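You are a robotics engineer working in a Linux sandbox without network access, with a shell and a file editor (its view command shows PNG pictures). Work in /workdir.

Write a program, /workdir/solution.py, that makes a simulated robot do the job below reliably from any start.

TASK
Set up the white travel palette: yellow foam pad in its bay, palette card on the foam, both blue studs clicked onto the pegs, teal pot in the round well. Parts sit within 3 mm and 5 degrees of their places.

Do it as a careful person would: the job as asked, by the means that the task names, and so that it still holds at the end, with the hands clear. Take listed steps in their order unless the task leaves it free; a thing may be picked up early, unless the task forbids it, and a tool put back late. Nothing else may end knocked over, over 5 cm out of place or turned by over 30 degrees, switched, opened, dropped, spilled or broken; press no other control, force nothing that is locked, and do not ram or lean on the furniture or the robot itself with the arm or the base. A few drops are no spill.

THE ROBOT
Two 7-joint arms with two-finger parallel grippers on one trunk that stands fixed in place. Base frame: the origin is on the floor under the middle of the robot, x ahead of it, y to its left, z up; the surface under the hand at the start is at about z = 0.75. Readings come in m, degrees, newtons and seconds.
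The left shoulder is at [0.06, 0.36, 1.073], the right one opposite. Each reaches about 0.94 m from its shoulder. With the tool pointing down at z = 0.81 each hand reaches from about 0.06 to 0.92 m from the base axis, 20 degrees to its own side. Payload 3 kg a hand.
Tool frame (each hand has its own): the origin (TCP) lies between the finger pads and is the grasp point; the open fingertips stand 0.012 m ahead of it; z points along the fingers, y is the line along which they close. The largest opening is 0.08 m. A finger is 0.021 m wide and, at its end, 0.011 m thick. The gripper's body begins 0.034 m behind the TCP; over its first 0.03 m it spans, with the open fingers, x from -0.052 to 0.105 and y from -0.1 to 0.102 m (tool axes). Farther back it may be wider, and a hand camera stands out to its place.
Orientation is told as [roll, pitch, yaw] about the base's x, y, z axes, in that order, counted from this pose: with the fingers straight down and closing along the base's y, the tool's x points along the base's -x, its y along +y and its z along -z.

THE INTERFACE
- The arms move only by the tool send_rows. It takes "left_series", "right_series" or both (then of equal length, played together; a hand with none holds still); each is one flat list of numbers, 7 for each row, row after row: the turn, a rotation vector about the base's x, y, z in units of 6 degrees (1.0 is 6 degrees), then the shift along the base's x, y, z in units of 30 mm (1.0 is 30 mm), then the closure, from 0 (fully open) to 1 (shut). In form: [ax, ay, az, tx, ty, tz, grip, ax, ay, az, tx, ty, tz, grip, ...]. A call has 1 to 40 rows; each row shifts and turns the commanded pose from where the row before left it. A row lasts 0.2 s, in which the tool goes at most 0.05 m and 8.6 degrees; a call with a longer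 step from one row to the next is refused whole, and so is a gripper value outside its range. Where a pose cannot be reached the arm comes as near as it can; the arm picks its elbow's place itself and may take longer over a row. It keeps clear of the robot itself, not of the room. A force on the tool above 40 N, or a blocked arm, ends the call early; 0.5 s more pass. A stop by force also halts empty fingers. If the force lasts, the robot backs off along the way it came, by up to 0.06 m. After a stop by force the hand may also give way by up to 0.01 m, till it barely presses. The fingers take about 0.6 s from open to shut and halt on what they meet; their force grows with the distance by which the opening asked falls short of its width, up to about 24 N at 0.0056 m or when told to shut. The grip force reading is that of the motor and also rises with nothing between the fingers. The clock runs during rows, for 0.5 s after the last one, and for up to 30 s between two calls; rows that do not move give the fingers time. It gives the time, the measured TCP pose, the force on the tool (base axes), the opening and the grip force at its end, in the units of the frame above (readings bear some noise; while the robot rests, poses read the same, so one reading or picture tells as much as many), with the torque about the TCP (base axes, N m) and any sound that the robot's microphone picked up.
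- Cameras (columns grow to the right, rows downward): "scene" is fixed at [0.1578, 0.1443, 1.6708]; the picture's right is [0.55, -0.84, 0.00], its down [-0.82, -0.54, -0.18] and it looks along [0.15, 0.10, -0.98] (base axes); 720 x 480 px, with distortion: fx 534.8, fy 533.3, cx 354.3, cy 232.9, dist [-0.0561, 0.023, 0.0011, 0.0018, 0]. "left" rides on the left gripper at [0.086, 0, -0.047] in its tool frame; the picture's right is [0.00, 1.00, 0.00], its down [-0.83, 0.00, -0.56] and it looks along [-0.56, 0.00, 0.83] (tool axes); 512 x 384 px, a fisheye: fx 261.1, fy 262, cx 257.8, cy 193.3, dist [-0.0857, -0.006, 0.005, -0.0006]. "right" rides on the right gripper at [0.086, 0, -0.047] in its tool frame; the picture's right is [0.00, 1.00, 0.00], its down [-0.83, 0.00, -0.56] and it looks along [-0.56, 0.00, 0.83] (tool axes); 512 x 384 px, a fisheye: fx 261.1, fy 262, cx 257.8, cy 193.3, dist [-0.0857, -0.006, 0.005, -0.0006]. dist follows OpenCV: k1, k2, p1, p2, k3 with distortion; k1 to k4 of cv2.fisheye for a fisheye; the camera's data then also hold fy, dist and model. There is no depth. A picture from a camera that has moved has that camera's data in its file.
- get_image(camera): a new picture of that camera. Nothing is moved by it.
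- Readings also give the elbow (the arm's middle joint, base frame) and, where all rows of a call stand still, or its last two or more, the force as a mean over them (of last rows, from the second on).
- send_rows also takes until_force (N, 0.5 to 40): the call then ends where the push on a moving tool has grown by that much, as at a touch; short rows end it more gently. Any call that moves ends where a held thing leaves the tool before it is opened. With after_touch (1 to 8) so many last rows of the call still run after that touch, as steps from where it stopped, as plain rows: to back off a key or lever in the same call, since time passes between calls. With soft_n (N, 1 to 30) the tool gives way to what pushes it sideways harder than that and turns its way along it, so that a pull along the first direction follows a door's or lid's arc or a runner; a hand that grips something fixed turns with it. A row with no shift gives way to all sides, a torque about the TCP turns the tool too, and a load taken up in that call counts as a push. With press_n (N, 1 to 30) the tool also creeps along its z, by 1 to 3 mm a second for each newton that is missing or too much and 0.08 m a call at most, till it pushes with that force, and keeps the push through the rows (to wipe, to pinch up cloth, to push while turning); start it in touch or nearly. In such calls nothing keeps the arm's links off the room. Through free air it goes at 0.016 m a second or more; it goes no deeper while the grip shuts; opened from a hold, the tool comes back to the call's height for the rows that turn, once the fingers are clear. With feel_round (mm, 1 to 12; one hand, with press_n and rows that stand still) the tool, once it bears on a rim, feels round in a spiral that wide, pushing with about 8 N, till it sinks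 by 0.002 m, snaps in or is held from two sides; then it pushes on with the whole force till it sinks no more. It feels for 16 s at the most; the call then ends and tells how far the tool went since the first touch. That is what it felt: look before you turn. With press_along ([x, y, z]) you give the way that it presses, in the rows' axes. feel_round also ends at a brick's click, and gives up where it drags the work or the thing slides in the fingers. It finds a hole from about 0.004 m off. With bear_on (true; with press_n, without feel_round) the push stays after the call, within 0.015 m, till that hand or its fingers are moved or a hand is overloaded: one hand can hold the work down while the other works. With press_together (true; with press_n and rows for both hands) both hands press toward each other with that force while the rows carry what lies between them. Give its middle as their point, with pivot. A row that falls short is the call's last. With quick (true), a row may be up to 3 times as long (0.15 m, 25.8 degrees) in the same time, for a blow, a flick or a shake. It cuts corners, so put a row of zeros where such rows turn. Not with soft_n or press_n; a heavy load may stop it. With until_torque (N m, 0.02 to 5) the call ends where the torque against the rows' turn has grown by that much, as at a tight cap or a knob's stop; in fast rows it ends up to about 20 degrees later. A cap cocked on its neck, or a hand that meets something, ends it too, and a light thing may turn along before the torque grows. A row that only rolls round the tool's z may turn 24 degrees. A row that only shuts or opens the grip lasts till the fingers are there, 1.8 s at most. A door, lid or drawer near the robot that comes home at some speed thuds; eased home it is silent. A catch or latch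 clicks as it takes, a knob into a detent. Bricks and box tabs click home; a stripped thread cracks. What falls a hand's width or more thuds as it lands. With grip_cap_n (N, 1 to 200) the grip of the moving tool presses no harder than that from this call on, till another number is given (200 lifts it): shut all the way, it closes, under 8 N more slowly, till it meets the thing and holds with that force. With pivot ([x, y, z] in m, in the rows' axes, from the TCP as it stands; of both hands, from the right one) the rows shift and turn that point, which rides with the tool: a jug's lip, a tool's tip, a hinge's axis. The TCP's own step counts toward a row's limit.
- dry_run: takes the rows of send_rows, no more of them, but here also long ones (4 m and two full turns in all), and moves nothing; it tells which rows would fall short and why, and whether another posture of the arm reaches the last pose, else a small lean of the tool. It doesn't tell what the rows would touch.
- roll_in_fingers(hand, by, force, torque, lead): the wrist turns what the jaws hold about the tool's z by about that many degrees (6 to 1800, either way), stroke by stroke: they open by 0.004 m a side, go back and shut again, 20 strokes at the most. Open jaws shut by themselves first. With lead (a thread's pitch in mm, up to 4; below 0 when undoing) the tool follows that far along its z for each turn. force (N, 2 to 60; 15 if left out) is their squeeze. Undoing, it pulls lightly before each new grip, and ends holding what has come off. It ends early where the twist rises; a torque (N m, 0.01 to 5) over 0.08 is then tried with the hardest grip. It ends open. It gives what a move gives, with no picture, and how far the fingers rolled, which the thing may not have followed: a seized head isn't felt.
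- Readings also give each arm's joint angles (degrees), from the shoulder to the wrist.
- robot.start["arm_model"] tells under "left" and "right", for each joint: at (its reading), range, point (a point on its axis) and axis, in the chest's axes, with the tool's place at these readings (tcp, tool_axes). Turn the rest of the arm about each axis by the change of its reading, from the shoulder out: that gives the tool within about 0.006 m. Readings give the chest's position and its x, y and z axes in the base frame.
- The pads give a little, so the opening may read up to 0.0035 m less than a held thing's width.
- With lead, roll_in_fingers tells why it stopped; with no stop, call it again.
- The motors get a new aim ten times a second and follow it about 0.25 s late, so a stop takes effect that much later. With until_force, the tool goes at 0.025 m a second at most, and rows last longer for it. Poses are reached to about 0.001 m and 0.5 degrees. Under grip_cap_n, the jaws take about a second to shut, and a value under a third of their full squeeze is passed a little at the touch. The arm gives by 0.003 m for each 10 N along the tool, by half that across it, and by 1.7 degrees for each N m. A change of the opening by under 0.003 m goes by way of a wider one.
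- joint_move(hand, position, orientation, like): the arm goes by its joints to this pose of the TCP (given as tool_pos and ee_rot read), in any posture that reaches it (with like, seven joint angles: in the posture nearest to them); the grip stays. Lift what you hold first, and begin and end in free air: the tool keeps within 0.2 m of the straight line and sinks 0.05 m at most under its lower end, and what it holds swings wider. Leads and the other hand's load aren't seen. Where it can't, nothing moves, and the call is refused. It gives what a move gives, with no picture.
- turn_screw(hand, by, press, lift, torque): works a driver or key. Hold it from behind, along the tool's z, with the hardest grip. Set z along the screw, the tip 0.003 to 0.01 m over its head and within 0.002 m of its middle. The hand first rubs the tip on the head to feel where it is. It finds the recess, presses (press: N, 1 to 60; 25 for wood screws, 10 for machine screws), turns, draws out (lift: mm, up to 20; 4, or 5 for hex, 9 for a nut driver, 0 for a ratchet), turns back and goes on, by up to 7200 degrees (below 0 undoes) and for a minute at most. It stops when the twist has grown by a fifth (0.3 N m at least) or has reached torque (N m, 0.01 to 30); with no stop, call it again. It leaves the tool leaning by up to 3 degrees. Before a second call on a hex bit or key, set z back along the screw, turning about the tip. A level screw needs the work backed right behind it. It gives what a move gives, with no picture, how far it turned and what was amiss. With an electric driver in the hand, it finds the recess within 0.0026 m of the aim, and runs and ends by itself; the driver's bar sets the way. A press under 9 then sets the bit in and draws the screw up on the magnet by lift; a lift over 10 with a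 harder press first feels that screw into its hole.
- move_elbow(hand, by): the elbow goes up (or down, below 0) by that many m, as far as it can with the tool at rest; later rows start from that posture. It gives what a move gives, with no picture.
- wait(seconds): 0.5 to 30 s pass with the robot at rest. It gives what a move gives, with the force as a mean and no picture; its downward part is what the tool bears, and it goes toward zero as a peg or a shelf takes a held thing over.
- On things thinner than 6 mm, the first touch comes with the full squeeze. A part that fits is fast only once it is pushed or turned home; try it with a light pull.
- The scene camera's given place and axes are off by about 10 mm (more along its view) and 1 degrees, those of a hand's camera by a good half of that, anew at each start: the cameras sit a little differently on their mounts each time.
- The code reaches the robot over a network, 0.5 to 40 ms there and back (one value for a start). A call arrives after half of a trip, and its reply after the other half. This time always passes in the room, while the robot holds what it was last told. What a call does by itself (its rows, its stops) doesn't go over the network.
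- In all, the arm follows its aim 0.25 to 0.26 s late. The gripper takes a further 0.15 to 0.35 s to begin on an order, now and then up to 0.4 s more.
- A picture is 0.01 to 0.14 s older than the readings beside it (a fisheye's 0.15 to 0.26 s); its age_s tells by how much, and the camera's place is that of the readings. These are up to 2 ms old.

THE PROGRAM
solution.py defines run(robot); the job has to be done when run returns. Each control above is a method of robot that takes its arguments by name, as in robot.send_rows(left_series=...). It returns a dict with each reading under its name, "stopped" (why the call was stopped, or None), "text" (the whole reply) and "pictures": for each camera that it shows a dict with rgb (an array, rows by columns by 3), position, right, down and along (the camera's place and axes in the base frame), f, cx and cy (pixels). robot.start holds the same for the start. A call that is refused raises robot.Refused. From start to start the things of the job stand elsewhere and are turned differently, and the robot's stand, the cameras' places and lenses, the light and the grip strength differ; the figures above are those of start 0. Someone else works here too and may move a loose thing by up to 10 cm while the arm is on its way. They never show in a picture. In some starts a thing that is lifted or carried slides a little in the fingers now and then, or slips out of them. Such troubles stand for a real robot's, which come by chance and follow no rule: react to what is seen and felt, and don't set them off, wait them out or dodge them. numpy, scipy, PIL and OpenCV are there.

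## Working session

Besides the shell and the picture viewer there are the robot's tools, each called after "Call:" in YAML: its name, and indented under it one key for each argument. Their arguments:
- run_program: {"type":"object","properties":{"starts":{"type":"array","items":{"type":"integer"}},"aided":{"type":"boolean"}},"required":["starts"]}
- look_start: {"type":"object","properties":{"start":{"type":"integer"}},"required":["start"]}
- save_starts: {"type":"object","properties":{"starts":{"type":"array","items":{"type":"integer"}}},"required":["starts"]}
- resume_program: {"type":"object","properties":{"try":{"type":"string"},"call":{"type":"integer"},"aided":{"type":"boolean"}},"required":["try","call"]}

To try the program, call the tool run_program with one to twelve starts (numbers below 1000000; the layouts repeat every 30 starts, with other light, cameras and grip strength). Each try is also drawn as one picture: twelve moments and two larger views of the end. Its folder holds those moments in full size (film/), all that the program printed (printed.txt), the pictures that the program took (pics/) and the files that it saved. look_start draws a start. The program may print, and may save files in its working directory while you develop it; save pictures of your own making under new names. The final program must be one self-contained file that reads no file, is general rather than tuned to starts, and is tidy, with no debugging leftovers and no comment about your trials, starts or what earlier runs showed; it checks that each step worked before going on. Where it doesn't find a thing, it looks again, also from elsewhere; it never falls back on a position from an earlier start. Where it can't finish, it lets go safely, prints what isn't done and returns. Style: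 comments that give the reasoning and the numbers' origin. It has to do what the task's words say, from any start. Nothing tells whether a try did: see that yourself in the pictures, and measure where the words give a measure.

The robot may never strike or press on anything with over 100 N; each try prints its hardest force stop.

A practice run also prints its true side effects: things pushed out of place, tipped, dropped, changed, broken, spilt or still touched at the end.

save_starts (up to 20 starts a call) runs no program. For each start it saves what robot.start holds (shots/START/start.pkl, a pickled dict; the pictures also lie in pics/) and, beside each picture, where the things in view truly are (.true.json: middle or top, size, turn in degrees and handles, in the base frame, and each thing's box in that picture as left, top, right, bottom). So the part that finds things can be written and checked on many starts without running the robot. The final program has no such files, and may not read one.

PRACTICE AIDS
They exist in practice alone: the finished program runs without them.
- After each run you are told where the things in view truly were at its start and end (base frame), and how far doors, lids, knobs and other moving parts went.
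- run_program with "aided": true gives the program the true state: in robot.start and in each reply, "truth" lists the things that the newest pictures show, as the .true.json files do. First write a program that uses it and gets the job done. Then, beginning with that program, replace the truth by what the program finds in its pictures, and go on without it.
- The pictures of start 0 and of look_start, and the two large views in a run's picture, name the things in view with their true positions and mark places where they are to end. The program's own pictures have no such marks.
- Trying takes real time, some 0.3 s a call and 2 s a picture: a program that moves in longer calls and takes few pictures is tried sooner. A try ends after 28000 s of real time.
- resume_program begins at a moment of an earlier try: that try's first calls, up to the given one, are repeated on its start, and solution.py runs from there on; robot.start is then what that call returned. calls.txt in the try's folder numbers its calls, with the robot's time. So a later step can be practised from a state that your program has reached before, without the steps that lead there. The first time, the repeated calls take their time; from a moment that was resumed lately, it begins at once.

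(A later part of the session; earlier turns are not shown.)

Call:
run_program:
  starts: [32,33,36,37,39,42,43,45,52,54,56,57]
  aided: true

```text
start 32: the program ran to its end; ended at 80 s after 45 calls; force stops 0; side effects: none; picture: runs/011_start32/film.png
truly, at the start (base frame, m): travel palette middle [0.598, 0.113, 0.761], turned -108.0 degrees; yellow foam pad middle [0.686, 0.392, 0.767], turned -45.0 degrees; palette card middle [0.74, 0.293, 0.75], turned 88.0 degrees; teal water pot middle [0.652, -0.04, 0.765], turned -63.0 degrees; blue press stud middle [0.637, 0.425, 0.757], turned 3.0 degrees; blue press stud middle [0.706, 0.015, 0.757], turned -67.0 degrees; round battlement middle [0.44, 0.578, 0.749], turned 0.0 degrees; pad rest middle [0.65, 0.342, 0.757], turned -90.0 degrees; model barrel middle [0.828, -0.062, 0.77], turned -90.0 degrees; blue capped turret middle [0.364, 0.64, 0.761], turned 0.0 degrees; short castle wall middle [0.442, 0.678, 0.761], turned 94.0 degrees; model altar middle [0.865, 0.04, 0.766], turned -118.0 degrees; model crate middle [0.85, -0.135, 0.767], turned -78.0 degrees; gate pier middle [0.368, 0.71, 0.767], turned 7.0 degrees; work mat middle [0.895, -0.04, 0.751], turned -90.0 degrees; model wall middle [0.925, -0.038, 0.77], turned -66.0 degrees
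truly, at the end (base frame, m): travel palette middle [0.598, 0.113, 0.761], turned -108.0 degrees; yellow foam pad middle [0.686, 0.392, 0.767], turned -45.0 degrees; palette card middle [0.74, 0.293, 0.75], turned 88.0 degrees; teal water pot middle [0.652, -0.04, 0.765], turned -63.0 degrees; blue press stud middle [0.637, 0.425, 0.757], turned 3.0 degrees; blue press stud middle [0.706, 0.015, 0.757], turned -67.0 degrees; model barrel middle [0.828, -0.062, 0.77], turned -90.0 degrees; model crate middle [0.85, -0.135, 0.767], turned -78.0 degrees; model altar middle [0.865, 0.04, 0.766], turned -118.0 degrees; work mat middle [0.895, -0.04, 0.751], turned -90.0 degrees; model wall middle [0.925, -0.038, 0.77], turned -66.0 degrees; model tower middle [0.955, 0.055, 0.788], turned -90.0 degrees; model pillar middle [0.96, -0.125, 0.779], turned -65.0 degrees; bottle cap middle [0.845, -0.315, 0.808], turned -82.0 degrees; light flesh paint bottle middle [0.845, -0.315, 0.784], turned -82.0 degrees; pad rest middle [0.65, 0.342, 0.757], turned -90.0 degrees
truly, parts that move: second desk drawer unit drawer slides from 0 (shut) to 315 (open) mm: 0 at the start, 0 to 0 on the way, 0 at the end

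start 33: the program ran to its end; ended at 80 s after 45 calls; force stops 0; side effects: none; picture: runs/011_start33/film.png
truly, at the start (base frame, m): travel palette middle [0.65, 0.108, 0.761], turned -85.0 degrees; yellow foam pad middle [0.872, 0.176, 0.764], turned -79.0 degrees; palette card middle [0.846, 0.202, 0.758], turned -151.0 degrees; teal water pot middle [0.786, 0.031, 0.765], turned 33.0 degrees; blue press stud middle [0.807, 0.304, 0.757], turned 50.0 degrees; blue press stud middle [0.743, 0.187, 0.757], turned 2.0 degrees; pad rest middle [0.7, 0.342, 0.757], turned -90.0 degrees; round battlement middle [0.49, 0.578, 0.749], turned 0.0 degrees; blue capped turret middle [0.414, 0.64, 0.761], turned 0.0 degrees
truly, at the end (base frame, m): travel palette middle [0.65, 0.108, 0.761], turned -85.0 degrees; yellow foam pad middle [0.872, 0.176, 0.764], turned -79.0 degrees; palette card middle [0.846, 0.202, 0.758], turned -151.0 degrees; teal water pot middle [0.786, 0.031, 0.765], turned 33.0 degrees; blue press stud middle [0.807, 0.304, 0.757], turned 50.0 degrees; blue press stud middle [0.743, 0.187, 0.757], turned 2.0 degrees; model altar middle [0.915, 0.04, 0.766], turned -118.0 degrees; model barrel middle [0.878, -0.062, 0.77], turned -90.0 degrees; work mat middle [0.945, -0.04, 0.751], turned -90.0 degrees; model wall middle [0.975, -0.038, 0.77], turned -66.0 degrees; model tower middle [1.005, 0.055, 0.788], turned -90.0 degrees; model crate middle [0.9, -0.135, 0.767], turned -78.0 degrees; model pillar middle [1.01, -0.125, 0.779], turned -65.0 degrees; palette lid middle [0.977, 0.312, 0.756], turned -84.0 degrees; pad rest middle [0.7, 0.342, 0.757], turned -90.0 degrees; bottle cap middle [0.895, -0.315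, 0.808], turned -82.0 degrees
truly, parts that move: top desk drawer unit drawer slides from 0 (shut) to 315 (open) mm: 0 at the start, 0 to 0 on the way, 0 at the end; second desk drawer unit drawer slides from 0 (shut) to 315 (open) mm: 0 at the start, 0 to 0 on the way, 0 at the end

start 36: the program ran to its end; ended at 81 s after 45 calls; force stops 0; side effects: none; picture: runs/011_start36/film.png
truly, at the start (base frame, m): travel palette middle [0.629, 0.164, 0.761], turned -88.0 degrees; yellow foam pad middle [0.768, 0.196, 0.754], turned 152.0 degrees; palette card middle [0.758, 0.207, 0.75], turned -72.0 degrees; teal water pot middle [0.759, 0.035, 0.765], turned 127.0 degrees; blue press stud middle [0.588, 0.387, 0.757], turned -173.0 degrees; blue press stud middle [0.626, 0.317, 0.757], turned 100.0 degrees; round battlement middle [0.49, 0.628, 0.749], turned 0.0 degrees; pad rest middle [0.7, 0.392, 0.757], turned -90.0 degrees; blue capped turret middle [0.414, 0.69, 0.761], turned 0.0 degrees; short castle wall middle [0.492, 0.728, 0.761], turned 94.0 degrees; gate pier middle [0.418, 0.76, 0.767], turned 7.0 degrees; model barrel middle [0.878, -0.012, 0.77], turned -90.0 degrees; castle base middle [0.24, 0.695, 0.752], turned 0.0 degrees
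truly, at the end (base frame, m): travel palette middle [0.629, 0.164, 0.761], turned -88.0 degrees; yellow foam pad middle [0.768, 0.196, 0.754], turned 152.0 degrees; palette card middle [0.758, 0.207, 0.75], turned -72.0 degrees; teal water pot middle [0.759, 0.035, 0.765], turned 127.0 degrees; blue press stud middle [0.588, 0.387, 0.757], turned -173.0 degrees; blue press stud middle [0.626, 0.317, 0.757], turned 100.0 degrees; model barrel middle [0.878, -0.012, 0.77], turned -90.0 degrees; model altar middle [0.915, 0.09, 0.766], turned -118.0 degrees; work mat middle [0.945, 0.01, 0.751], turned -90.0 degrees; model crate middle [0.9, -0.085, 0.767], turned -78.0 degrees; model wall middle [0.975, 0.012, 0.77], turned -66.0 degrees; model tower middle [1.005, 0.105, 0.788], turned -90.0 degrees; model pillar middle [1.01, -0.075, 0.779], turned -65.0 degrees; bottle cap middle [0.895, -0.265, 0.808], turned -82.0 degrees; light flesh paint bottle middle [0.895, -0.265, 0.784], turned -82.0 degrees; pad rest middle [0.7, 0.392, 0.757], turned -90.0 degrees
truly, parts that move: top desk drawer unit drawer slides from 0 (shut) to 315 (open) mm: 0 at the start, 0 to 0 on the way, 0 at the end; second desk drawer unit drawer slides from 0 (shut) to 315 (open) mm: 0 at the start, 0 to 0 on the way, 0 at the end

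start 37: the program ran to its end; ended at 81 s after 45 calls; force stops 0; side effects: none; picture: runs/011_start37/film.png
truly, at the start (base frame, m): travel palette middle [0.697, 0.094, 0.761], turned -98.0 degrees; yellow foam pad middle [0.767, 0.313, 0.767], turned -176.0 degrees; palette card middle [0.799, 0.393, 0.758], turned -69.0 degrees; teal water pot middle [0.785, 0.119, 0.765], turned 112.0 degrees; blue press stud middle [0.691, 0.24, 0.757], turned 98.0 degrees; blue press stud middle [0.831, 0.013, 0.757], turned -137.0 degrees; round battlement middle [0.54, 0.578, 0.749], turned 0.0 degrees; blue capped turret middle [0.464, 0.64, 0.761], turned 0.0 degrees; castle base middle [0.29, 0.645, 0.752], turned 0.0 degrees; pad rest middle [0.715, 0.347, 0.757], turned -89.0 degrees; short castle wall middle [0.542, 0.678, 0.761], turned 94.0 degrees; gate pier middle [0.468, 0.71, 0.767], turned 7.0 degrees
truly, at the end (base frame, m): travel palette middle [0.697, 0.094, 0.761], turned -98.0 degrees; yellow foam pad middle [0.767, 0.313, 0.767], turned -176.0 degrees; palette card middle [0.799, 0.393, 0.758], turned -69.0 degrees; teal water pot middle [0.785, 0.119, 0.765], turned 112.0 degrees; blue press stud middle [0.691, 0.24, 0.757], turned 98.0 degrees; blue press stud middle [0.766, -0.008, 0.757], turned -134.0 degrees; model altar middle [0.965, 0.04, 0.766], turned -118.0 degrees; model barrel middle [0.928, -0.062, 0.77], turned -90.0 degrees; pad rest middle [0.715, 0.347, 0.757], turned -89.0 degrees; model tower middle [1.055, 0.055, 0.788], turned -90.0 degrees; work mat middle [0.995, -0.04, 0.751], turned -90.0 degrees; palette lid middle [1.0, 0.315, 0.756], turned -89.0 degrees; model wall middle [1.025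, -0.038, 0.77], turned -66.0 degrees; model crate middle [0.95, -0.135, 0.767], turned -78.0 degrees; top desk drawer unit drawer middle [0.798, 0.26, 0.537], slid to 0.0 (shut 0.0, open 0.315); model pillar middle [1.06, -0.125, 0.779], turned -65.0 degrees
truly, parts that move: top desk drawer unit drawer slides from 0 (shut) to 315 (open) mm: 0 at the start, 0 to 0 on the way, 0 at the end; second desk drawer unit drawer slides from 0 (shut) to 315 (open) mm: 0 at the start, 0 to 0 on the way, 0 at the end

start 39: the program ran to its end; ended at 79 s after 45 calls; force stops 0; side effects: none; picture: runs/011_start39/film.png
truly, at the start (base frame, m): travel palette middle [0.602, 0.209, 0.761], turned -82.0 degrees; yellow foam pad middle [0.703, 0.486, 0.767], turned 112.0 degrees; palette card middle [0.761, 0.422, 0.763], turned -168.0 degrees; teal water pot middle [0.73, 0.182, 0.765], turned 46.0 degrees; blue press stud middle [0.738, 0.311, 0.757], turned -12.0 degrees; blue press stud middle [0.657, 0.348, 0.757], turned 22.0 degrees; round battlement middle [0.44, 0.678, 0.749], turned 0.0 degrees; pad rest middle [0.655, 0.451, 0.757], turned -95.0 degrees; model barrel middle [0.828, 0.038, 0.77], turned -90.0 degrees; blue capped turret middle [0.364, 0.74, 0.761], turned 0.0 degrees; model crate middle [0.85, -0.035, 0.767], turned -78.0 degrees; short castle wall middle [0.442, 0.778, 0.761], turned 94.0 degrees; model altar middle [0.865, 0.14, 0.766], turned -118.0 degrees; gate pier middle [0.368, 0.81, 0.767], turned 7.0 degrees; bottle cap middle [0.845, -0.215, 0.808], turned -82.0 degrees; work mat middle [0.895, 0.06, 0.751], turned -90.0 degrees
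truly, at the end (base frame, m): travel palette middle [0.602, 0.209, 0.761], turned -82.0 degrees; yellow foam pad middle [0.703, 0.486, 0.767], turned 112.0 degrees; palette card middle [0.761, 0.422, 0.763], turned -168.0 degrees; teal water pot middle [0.73, 0.182, 0.765], turned 46.0 degrees; blue press stud middle [0.738, 0.311, 0.757], turned -12.0 degrees; blue press stud middle [0.657, 0.348, 0.757], turned 22.0 degrees; model altar middle [0.865, 0.14, 0.766], turned -118.0 degrees; model barrel middle [0.828, 0.038, 0.77], turned -90.0 degrees; model tower middle [0.955, 0.155, 0.788], turned -90.0 degrees; work mat middle [0.895, 0.06, 0.751], turned -90.0 degrees; model wall middle [0.925, 0.062, 0.77], turned -66.0 degrees; model crate middle [0.85, -0.035, 0.767], turned -78.0 degrees; palette lid middle [0.902, 0.404, 0.756], turned -94.0 degrees; pad rest middle [0.655, 0.451, 0.757], turned -95.0 degrees; model pillar middle [0.96, -0.025, 0.779], turned -65.0 degrees; top desk drawer unit drawer middle [0.698, 0.36, 0.537], slid to 0.0 (shut 0.0, open 0.315)
truly, parts that move: top desk drawer unit drawer slides from 0 (shut) to 315 (open) mm: 0 at the start, 0 to 0 on the way, 0 at the end; second desk drawer unit drawer slides from 0 (shut) to 315 (open) mm: 0 at the start, 0 to 0 on the way, 0 at the end

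start 42: the program ran to its end; ended at 81 s after 45 calls; force stops 0; side effects: none; picture: runs/011_start42/film.png
truly, at the start (base frame, m): travel palette middle [0.641, 0.167, 0.761], turned 82.0 degrees; yellow foam pad middle [0.819, 0.229, 0.76], turned 85.0 degrees; palette card middle [0.841, 0.285, 0.761], turned -177.0 degrees; teal water pot middle [0.775, 0.049, 0.765], turned 75.0 degrees; blue press stud middle [0.673, 0.305, 0.757], turned 113.0 degrees; blue press stud middle [0.779, 0.134, 0.757], turned 179.0 degrees; pad rest middle [0.7, 0.392, 0.757], turned -90.0 degrees; round battlement middle [0.49, 0.628, 0.749], turned 0.0 degrees; model barrel middle [0.878, -0.012, 0.77], turned -90.0 degrees; blue capped turret middle [0.414, 0.69, 0.761], turned 0.0 degrees; short castle wall middle [0.492, 0.728, 0.761], turned 94.0 degrees; model crate middle [0.9, -0.085, 0.767], turned -78.0 degrees; model altar middle [0.915, 0.09, 0.766], turned -118.0 degrees; gate pier middle [0.418, 0.76, 0.767], turned 7.0 degrees; work mat middle [0.945, 0.01, 0.751], turned -90.0 degrees; model wall middle [0.975, 0.012, 0.77], turned -66.0 degrees
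truly, at the end (base frame, m): travel palette middle [0.641, 0.167, 0.761], turned 82.0 degrees; yellow foam pad middle [0.819, 0.229, 0.76], turned 85.0 degrees; palette card middle [0.841, 0.285, 0.761], turned -177.0 degrees; teal water pot middle [0.775, 0.049, 0.765], turned 75.0 degrees; blue press stud middle [0.673, 0.305, 0.757], turned 113.0 degrees; blue press stud middle [0.779, 0.134, 0.757], turned 179.0 degrees; model barrel middle [0.878, -0.012, 0.77], turned -90.0 degrees; model altar middle [0.915, 0.09, 0.766], turned -118.0 degrees; work mat middle [0.945, 0.01, 0.751], turned -90.0 degrees; model crate middle [0.9, -0.085, 0.767], turned -78.0 degrees; model wall middle [0.975, 0.012, 0.77], turned -66.0 degrees; model tower middle [1.005, 0.105, 0.788], turned -90.0 degrees; model pillar middle [1.01, -0.075, 0.779], turned -65.0 degrees; bottle cap middle [0.895, -0.265, 0.808], turned -82.0 degrees; light flesh paint bottle middle [0.895, -0.265, 0.784], turned -82.0 degrees; pad rest middle [0.7, 0.392, 0.757], turned -90.0 degrees
truly, parts that move: top desk drawer unit drawer slides from 0 (shut) to 315 (open) mm: 0 at the start, 0 to 0 on the way, 0 at the end; second desk drawer unit drawer slides from 0 (shut) to 315 (open) mm: 0 at the start, 0 to 0 on the way, 0 at the end

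start 43: the program ran to its end; ended at 82 s after 45 calls; force stops 0; side effects: none; picture: runs/011_start43/film.png
truly, at the start (base frame, m): travel palette middle [0.656, 0.145, 0.761], turned -90.0 degrees; yellow foam pad middle [0.776, 0.279, 0.761], turned -107.0 degrees; palette card middle [0.841, 0.141, 0.759], turned 2.0 degrees; teal water pot middle [0.601, 0.31, 0.765], turned -155.0 degrees; blue press stud middle [0.572, 0.062, 0.757], turned 124.0 degrees; blue press stud middle [0.731, -0.025, 0.757], turned 63.0 degrees; pad rest middle [0.7, 0.342, 0.757], turned -90.0 degrees; round battlement middle [0.49, 0.578, 0.749], turned 0.0 degrees; model barrel middle [0.878, -0.062, 0.77], turned -90.0 degrees; bottle cap middle [0.895, -0.315, 0.808], turned -82.0 degrees; model crate middle [0.9, -0.135, 0.767], turned -78.0 degrees; blue capped turret middle [0.414, 0.64, 0.761], turned 0.0 degrees; light flesh paint bottle middle [0.895, -0.315, 0.784], turned -82.0 degrees
truly, at the end (base frame, m): travel palette middle [0.656, 0.145, 0.761], turned -90.0 degrees; yellow foam pad middle [0.776, 0.279, 0.761], turned -107.0 degrees; palette card middle [0.841, 0.141, 0.759], turned 2.0 degrees; teal water pot middle [0.601, 0.31, 0.765], turned -155.0 degrees; blue press stud middle [0.572, 0.062, 0.757], turned 124.0 degrees; blue press stud middle [0.731, -0.025, 0.757], turned 63.0 degrees; pad rest middle [0.7, 0.342, 0.757], turned -90.0 degrees; round battlement middle [0.49, 0.578, 0.749], turned 0.0 degrees; palette lid middle [0.953, 0.306, 0.756], turned -88.0 degrees; top desk drawer unit drawer middle [0.748, 0.26, 0.537], slid to 0.0 (shut 0.0, open 0.315); short castle wall middle [0.492, 0.678, 0.761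], turned 94.0 degrees; blue capped turret middle [0.414, 0.64, 0.761], turned 0.0 degrees; model altar middle [0.915, 0.04, 0.766], turned -118.0 degrees; second desk drawer unit drawer middle [0.748, 0.26, 0.441], slid to 0.0 (shut 0.0, open 0.315); gate pier middle [0.418, 0.71, 0.767], turned 7.0 degrees
truly, parts that move: top desk drawer unit drawer slides from 0 (shut) to 315 (open) mm: 0 at the start, 0 to 0 on the way, 0 at the end; second desk drawer unit drawer slides from 0 (shut) to 315 (open) mm: 0 at the start, 0 to 0 on the way, 0 at the end

start 45: the program ran to its end; ended at 78 s after 45 calls; force stops 0; side effects: none; picture: runs/011_start45/film.png
truly, at the start (base frame, m): travel palette middle [0.642, 0.182, 0.761], turned 93.0 degrees; yellow foam pad middle [0.76, 0.35, 0.768], turned 94.0 degrees; palette card middle [0.761, 0.369, 0.764], turned 59.0 degrees; teal water pot middle [0.754, 0.154, 0.765], turned -95.0 degrees; blue press stud middle [0.788, 0.24, 0.757], turned -8.0 degrees; blue press stud middle [0.738, 0.023, 0.757], turned -135.0 degrees; pad rest middle [0.7, 0.392, 0.757], turned -90.0 degrees; round battlement middle [0.49, 0.628, 0.749], turned 0.0 degrees
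truly, at the end (base frame, m): travel palette middle [0.642, 0.182, 0.761], turned 93.0 degrees; yellow foam pad middle [0.76, 0.35, 0.768], turned 94.0 degrees; palette card middle [0.761, 0.369, 0.764], turned 59.0 degrees; teal water pot middle [0.754, 0.154, 0.765], turned -95.0 degrees; blue press stud middle [0.788, 0.24, 0.757], turned -8.0 degrees; blue press stud middle [0.738, 0.023, 0.757], turned -135.0 degrees; model altar middle [0.915, 0.09, 0.766], turned -118.0 degrees; model barrel middle [0.878, -0.012, 0.77], turned -90.0 degrees; model tower middle [1.005, 0.105, 0.788], turned -90.0 degrees; work mat middle [0.945, 0.01, 0.751], turned -90.0 degrees; pad rest middle [0.7, 0.392, 0.757], turned -90.0 degrees; model wall middle [0.975, 0.012, 0.77], turned -66.0 degrees; palette lid middle [0.95, 0.365, 0.756], turned -89.0 degrees; model crate middle [0.9, -0.085, 0.767], turned -78.0 degrees; model pillar middle [1.01, -0.075, 0.779], turned -65.0 degrees; top desk drawer unit drawer middle [0.748, 0.31, 0.537], slid to 0.0 (shut 0.0, open 0.315)
truly, parts that move: top desk drawer unit drawer slides from 0 (shut) to 315 (open) mm: 0 at the start, 0 to 0 on the way, 0 at the end; second desk drawer unit drawer slides from 0 (shut) to 315 (open) mm: 0 at the start, 0 to 0 on the way, 0 at the end

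start 52: the program ran to its end; ended at 78 s after 45 calls; force stops 0; side effects: none; picture: runs/011_start52/film.png
truly, at the start (base frame, m): travel palette middle [0.631, 0.12, 0.761], turned -79.0 degrees; yellow foam pad middle [0.69, 0.315, 0.761], turned -26.0 degrees; palette card middle [0.734, 0.388, 0.762], turned -84.0 degrees; teal water pot middle [0.77, 0.135, 0.765], turned -101.0 degrees; blue press stud middle [0.772, 0.213, 0.757], turned 150.0 degrees; blue press stud middle [0.793, 0.055, 0.757], turned -25.0 degrees; pad rest middle [0.658, 0.399, 0.757], turned -83.0 degrees; round battlement middle [0.49, 0.628, 0.749], turned 0.0 degrees; blue capped turret middle [0.414, 0.69, 0.761], turned 0.0 degrees; short castle wall middle [0.492, 0.728, 0.761], turned 94.0 degrees; castle base middle [0.24, 0.695, 0.752], turned 0.0 degrees; gate pier middle [0.418, 0.76, 0.767], turned 7.0 degrees
truly, at the end (base frame, m): travel palette middle [0.631, 0.12, 0.761], turned -79.0 degrees; yellow foam pad middle [0.69, 0.315, 0.761], turned -26.0 degrees; palette card middle [0.734, 0.388, 0.762], turned -84.0 degrees; teal water pot middle [0.77, 0.135, 0.765], turned -101.0 degrees; blue press stud middle [0.772, 0.213, 0.757], turned 150.0 degrees; blue press stud middle [0.793, 0.055, 0.757], turned -25.0 degrees; model altar middle [0.915, 0.09, 0.766], turned -118.0 degrees; model barrel middle [0.878, -0.012, 0.77], turned -90.0 degrees; model tower middle [1.005, 0.105, 0.788], turned -90.0 degrees; work mat middle [0.945, 0.01, 0.751], turned -90.0 degrees; model wall middle [0.975, 0.012, 0.77], turned -66.0 degrees; model crate middle [0.9, -0.085, 0.767], turned -78.0 degrees; palette lid middle [0.95, 0.365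, 0.756], turned -89.0 degrees; pad rest middle [0.658, 0.399, 0.757], turned -83.0 degrees; model pillar middle [1.01, -0.075, 0.779], turned -65.0 degrees; top desk drawer unit drawer middle [0.748, 0.31, 0.537], slid to 0.0 (shut 0.0, open 0.315)
truly, parts that move: top desk drawer unit drawer slides from 0 (shut) to 315 (open) mm: 0 at the start, 0 to 0 on the way, 0 at the end; second desk drawer unit drawer slides from 0 (shut) to 315 (open) mm: 0 at the start, 0 to 0 on the way, 0 at the end

start 54: the program ran to its end; ended at 78 s after 45 calls; force stops 0; side effects: none; picture: runs/011_start54/film.png
truly, at the start (base frame, m): travel palette middle [0.641, 0.189, 0.761], turned 91.0 degrees; yellow foam pad middle [0.841, 0.31, 0.762], turned -70.0 degrees; palette card middle [0.854, 0.332, 0.761], turned -70.0 degrees; teal water pot middle [0.734, 0.234, 0.765], turned 4.0 degrees; blue press stud middle [0.8, 0.13, 0.757], turned -123.0 degrees; blue press stud middle [0.796, 0.198, 0.757], turned 23.0 degrees; pad rest middle [0.7, 0.392, 0.757], turned -90.0 degrees; round battlement middle [0.49, 0.628, 0.749], turned 0.0 degrees; model barrel middle [0.878, -0.012, 0.77], turned -90.0 degrees; model crate middle [0.9, -0.085, 0.767], turned -78.0 degrees; bottle cap middle [0.895, -0.265, 0.808], turned -82.0 degrees; light flesh paint bottle middle [0.895, -0.265, 0.784], turned -82.0 degrees; blue capped turret middle [0.414, 0.69, 0.761], turned 0.0 degrees; short castle wall middle [0.492, 0.728, 0.761], turned 94.0 degrees
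truly, at the end (base frame, m): travel palette middle [0.641, 0.189, 0.761], turned 91.0 degrees; yellow foam pad middle [0.841, 0.31, 0.762], turned -70.0 degrees; palette card middle [0.854, 0.332, 0.761], turned -70.0 degrees; teal water pot middle [0.734, 0.234, 0.765], turned 4.0 degrees; blue press stud middle [0.8, 0.13, 0.757], turned -123.0 degrees; blue press stud middle [0.796, 0.198, 0.757], turned 23.0 degrees; pad rest middle [0.7, 0.392, 0.757], turned -90.0 degrees; model altar middle [0.915, 0.09, 0.766], turned -118.0 degrees; palette lid middle [0.965, 0.367, 0.756], turned -90.0 degrees; model tower middle [1.005, 0.105, 0.788], turned -90.0 degrees; model barrel middle [0.878, -0.012, 0.77], turned -90.0 degrees; work mat middle [0.945, 0.01, 0.751], turned -90.0 degrees; top desk drawer unit drawer middle [0.748, 0.31, 0.537], slid to 0.0 (shut 0.0, open 0.315); model wall middle [0.975, 0.012, 0.77], turned -66.0 degrees; model crate middle [0.9, -0.085, 0.767], turned -78.0 degrees; second desk drawer unit drawer middle [0.748, 0.31, 0.441], slid to 0.0 (shut 0.0, open 0.315)
truly, parts that move: top desk drawer unit drawer slides from 0 (shut) to 315 (open) mm: 0 at the start, 0 to 0 on the way, 0 at the end; second desk drawer unit drawer slides from 0 (shut) to 315 (open) mm: 0 at the start, 0 to 0 on the way, 0 at the end

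start 56: the program ran to its end; ended at 81 s after 45 calls; force stops 0; side effects: none; picture: runs/011_start56/film.png
truly, at the start (base frame, m): travel palette middle [0.634, 0.202, 0.761], turned -92.0 degrees; yellow foam pad middle [0.637, 0.434, 0.766], turned -125.0 degrees; palette card middle [0.847, 0.22, 0.758], turned -7.0 degrees; teal water pot middle [0.705, 0.013, 0.765], turned 3.0 degrees; blue press stud middle [0.748, 0.26, 0.757], turned 15.0 degrees; blue press stud middle [0.821, 0.357, 0.757], turned -158.0 degrees; model barrel middle [0.878, -0.012, 0.77], turned -90.0 degrees; model crate middle [0.9, -0.085, 0.767], turned -78.0 degrees; pad rest middle [0.7, 0.392, 0.757], turned -90.0 degrees; model altar middle [0.915, 0.09, 0.766], turned -118.0 degrees; round battlement middle [0.49, 0.628, 0.749], turned 0.0 degrees; work mat middle [0.945, 0.01, 0.751], turned -90.0 degrees; bottle cap middle [0.895, -0.265, 0.808], turned -82.0 degrees; model wall middle [0.975, 0.012, 0.77], turned -66.0 degrees; light flesh paint bottle middle [0.895, -0.265, 0.784], turned -82.0 degrees; blue capped turret middle [0.414, 0.69, 0.761], turned 0.0 degrees
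truly, at the end (base frame, m): travel palette middle [0.634, 0.202, 0.761], turned -92.0 degrees; yellow foam pad middle [0.637, 0.434, 0.766], turned -125.0 degrees; palette card middle [0.847, 0.22, 0.758], turned -7.0 degrees; teal water pot middle [0.705, 0.013, 0.765], turned 3.0 degrees; blue press stud middle [0.748, 0.26, 0.757], turned 15.0 degrees; blue press stud middle [0.821, 0.357, 0.757], turned -158.0 degrees; model barrel middle [0.878, -0.012, 0.77], turned -90.0 degrees; model altar middle [0.915, 0.09, 0.766], turned -118.0 degrees; model crate middle [0.9, -0.085, 0.767], turned -78.0 degrees; work mat middle [0.945, 0.01, 0.751], turned -90.0 degrees; model wall middle [0.975, 0.012, 0.77], turned -66.0 degrees; model tower middle [1.005, 0.105, 0.788], turned -90.0 degrees; model pillar middle [1.01, -0.075, 0.779], turned -65.0 degrees; bottle cap middle [0.895, -0.265, 0.808], turned -82.0 degrees; light flesh paint bottle middle [0.895, -0.265, 0.784], turned -82.0 degrees; pad rest middle [0.7, 0.392, 0.757], turned -90.0 degrees
truly, parts that move: top desk drawer unit drawer slides from 0 (shut) to 315 (open) mm: 0 at the start, 0 to 0 on the way, 0 at the end

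start 57: the program ran to its end; ended at 83 s after 45 calls; force stops 0; side effects: none; picture: runs/011_start57/film.png
truly, at the start (base frame, m): travel palette middle [0.526, 0.174, 0.761], turned -91.0 degrees; yellow foam pad middle [0.524, 0.442, 0.764], turned 168.0 degrees; palette card middle [0.693, 0.277, 0.758], turned 49.0 degrees; teal water pot middle [0.651, 0.043, 0.765], turned 7.0 degrees; blue press stud middle [0.56, 0.028, 0.757], turned -133.0 degrees; blue press stud middle [0.524, 0.312, 0.757], turned -166.0 degrees; pad rest middle [0.55, 0.392, 0.757], turned -90.0 degrees; bottle cap middle [0.745, -0.265, 0.808], turned -82.0 degrees; model barrel middle [0.728, -0.012, 0.77], turned -90.0 degrees; model crate middle [0.75, -0.085, 0.767], turned -78.0 degrees; round battlement middle [0.34, 0.628, 0.749], turned 0.0 degrees; light flesh paint bottle middle [0.745, -0.265, 0.784], turned -82.0 degrees; work mat middle [0.795, 0.01, 0.751], turned -90.0 degrees; model wall middle [0.825, 0.012, 0.77], turned -66.0 degrees; model altar middle [0.765, 0.09, 0.766], turned -118.0 degrees; model pillar middle [0.86, -0.075, 0.779], turned -65.0 degrees
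truly, at the end (base frame, m): travel palette middle [0.526, 0.174, 0.761], turned -91.0 degrees; yellow foam pad middle [0.524, 0.442, 0.764], turned 168.0 degrees; palette card middle [0.693, 0.277, 0.758], turned 49.0 degrees; teal water pot middle [0.651, 0.043, 0.765], turned 7.0 degrees; blue press stud middle [0.56, 0.028, 0.757], turned -133.0 degrees; blue press stud middle [0.524, 0.312, 0.757], turned -166.0 degrees; model barrel middle [0.728, -0.012, 0.77], turned -90.0 degrees; model altar middle [0.765, 0.09, 0.766], turned -118.0 degrees; work mat middle [0.795, 0.01, 0.751], turned -90.0 degrees; model wall middle [0.825, 0.012, 0.77], turned -66.0 degrees; model crate middle [0.75, -0.085, 0.767], turned -78.0 degrees; model tower middle [0.855, 0.105, 0.788], turned -90.0 degrees; model pillar middle [0.86, -0.075, 0.779], turned -65.0 degrees; bottle cap middle [0.745, -0.265, 0.808], turned -82.0 degrees; light flesh paint bottle middle [0.745, -0.265, 0.784], turned -82.0 degrees; palette lid middle [0.824, 0.362, 0.756], turned -88.0 degrees
```

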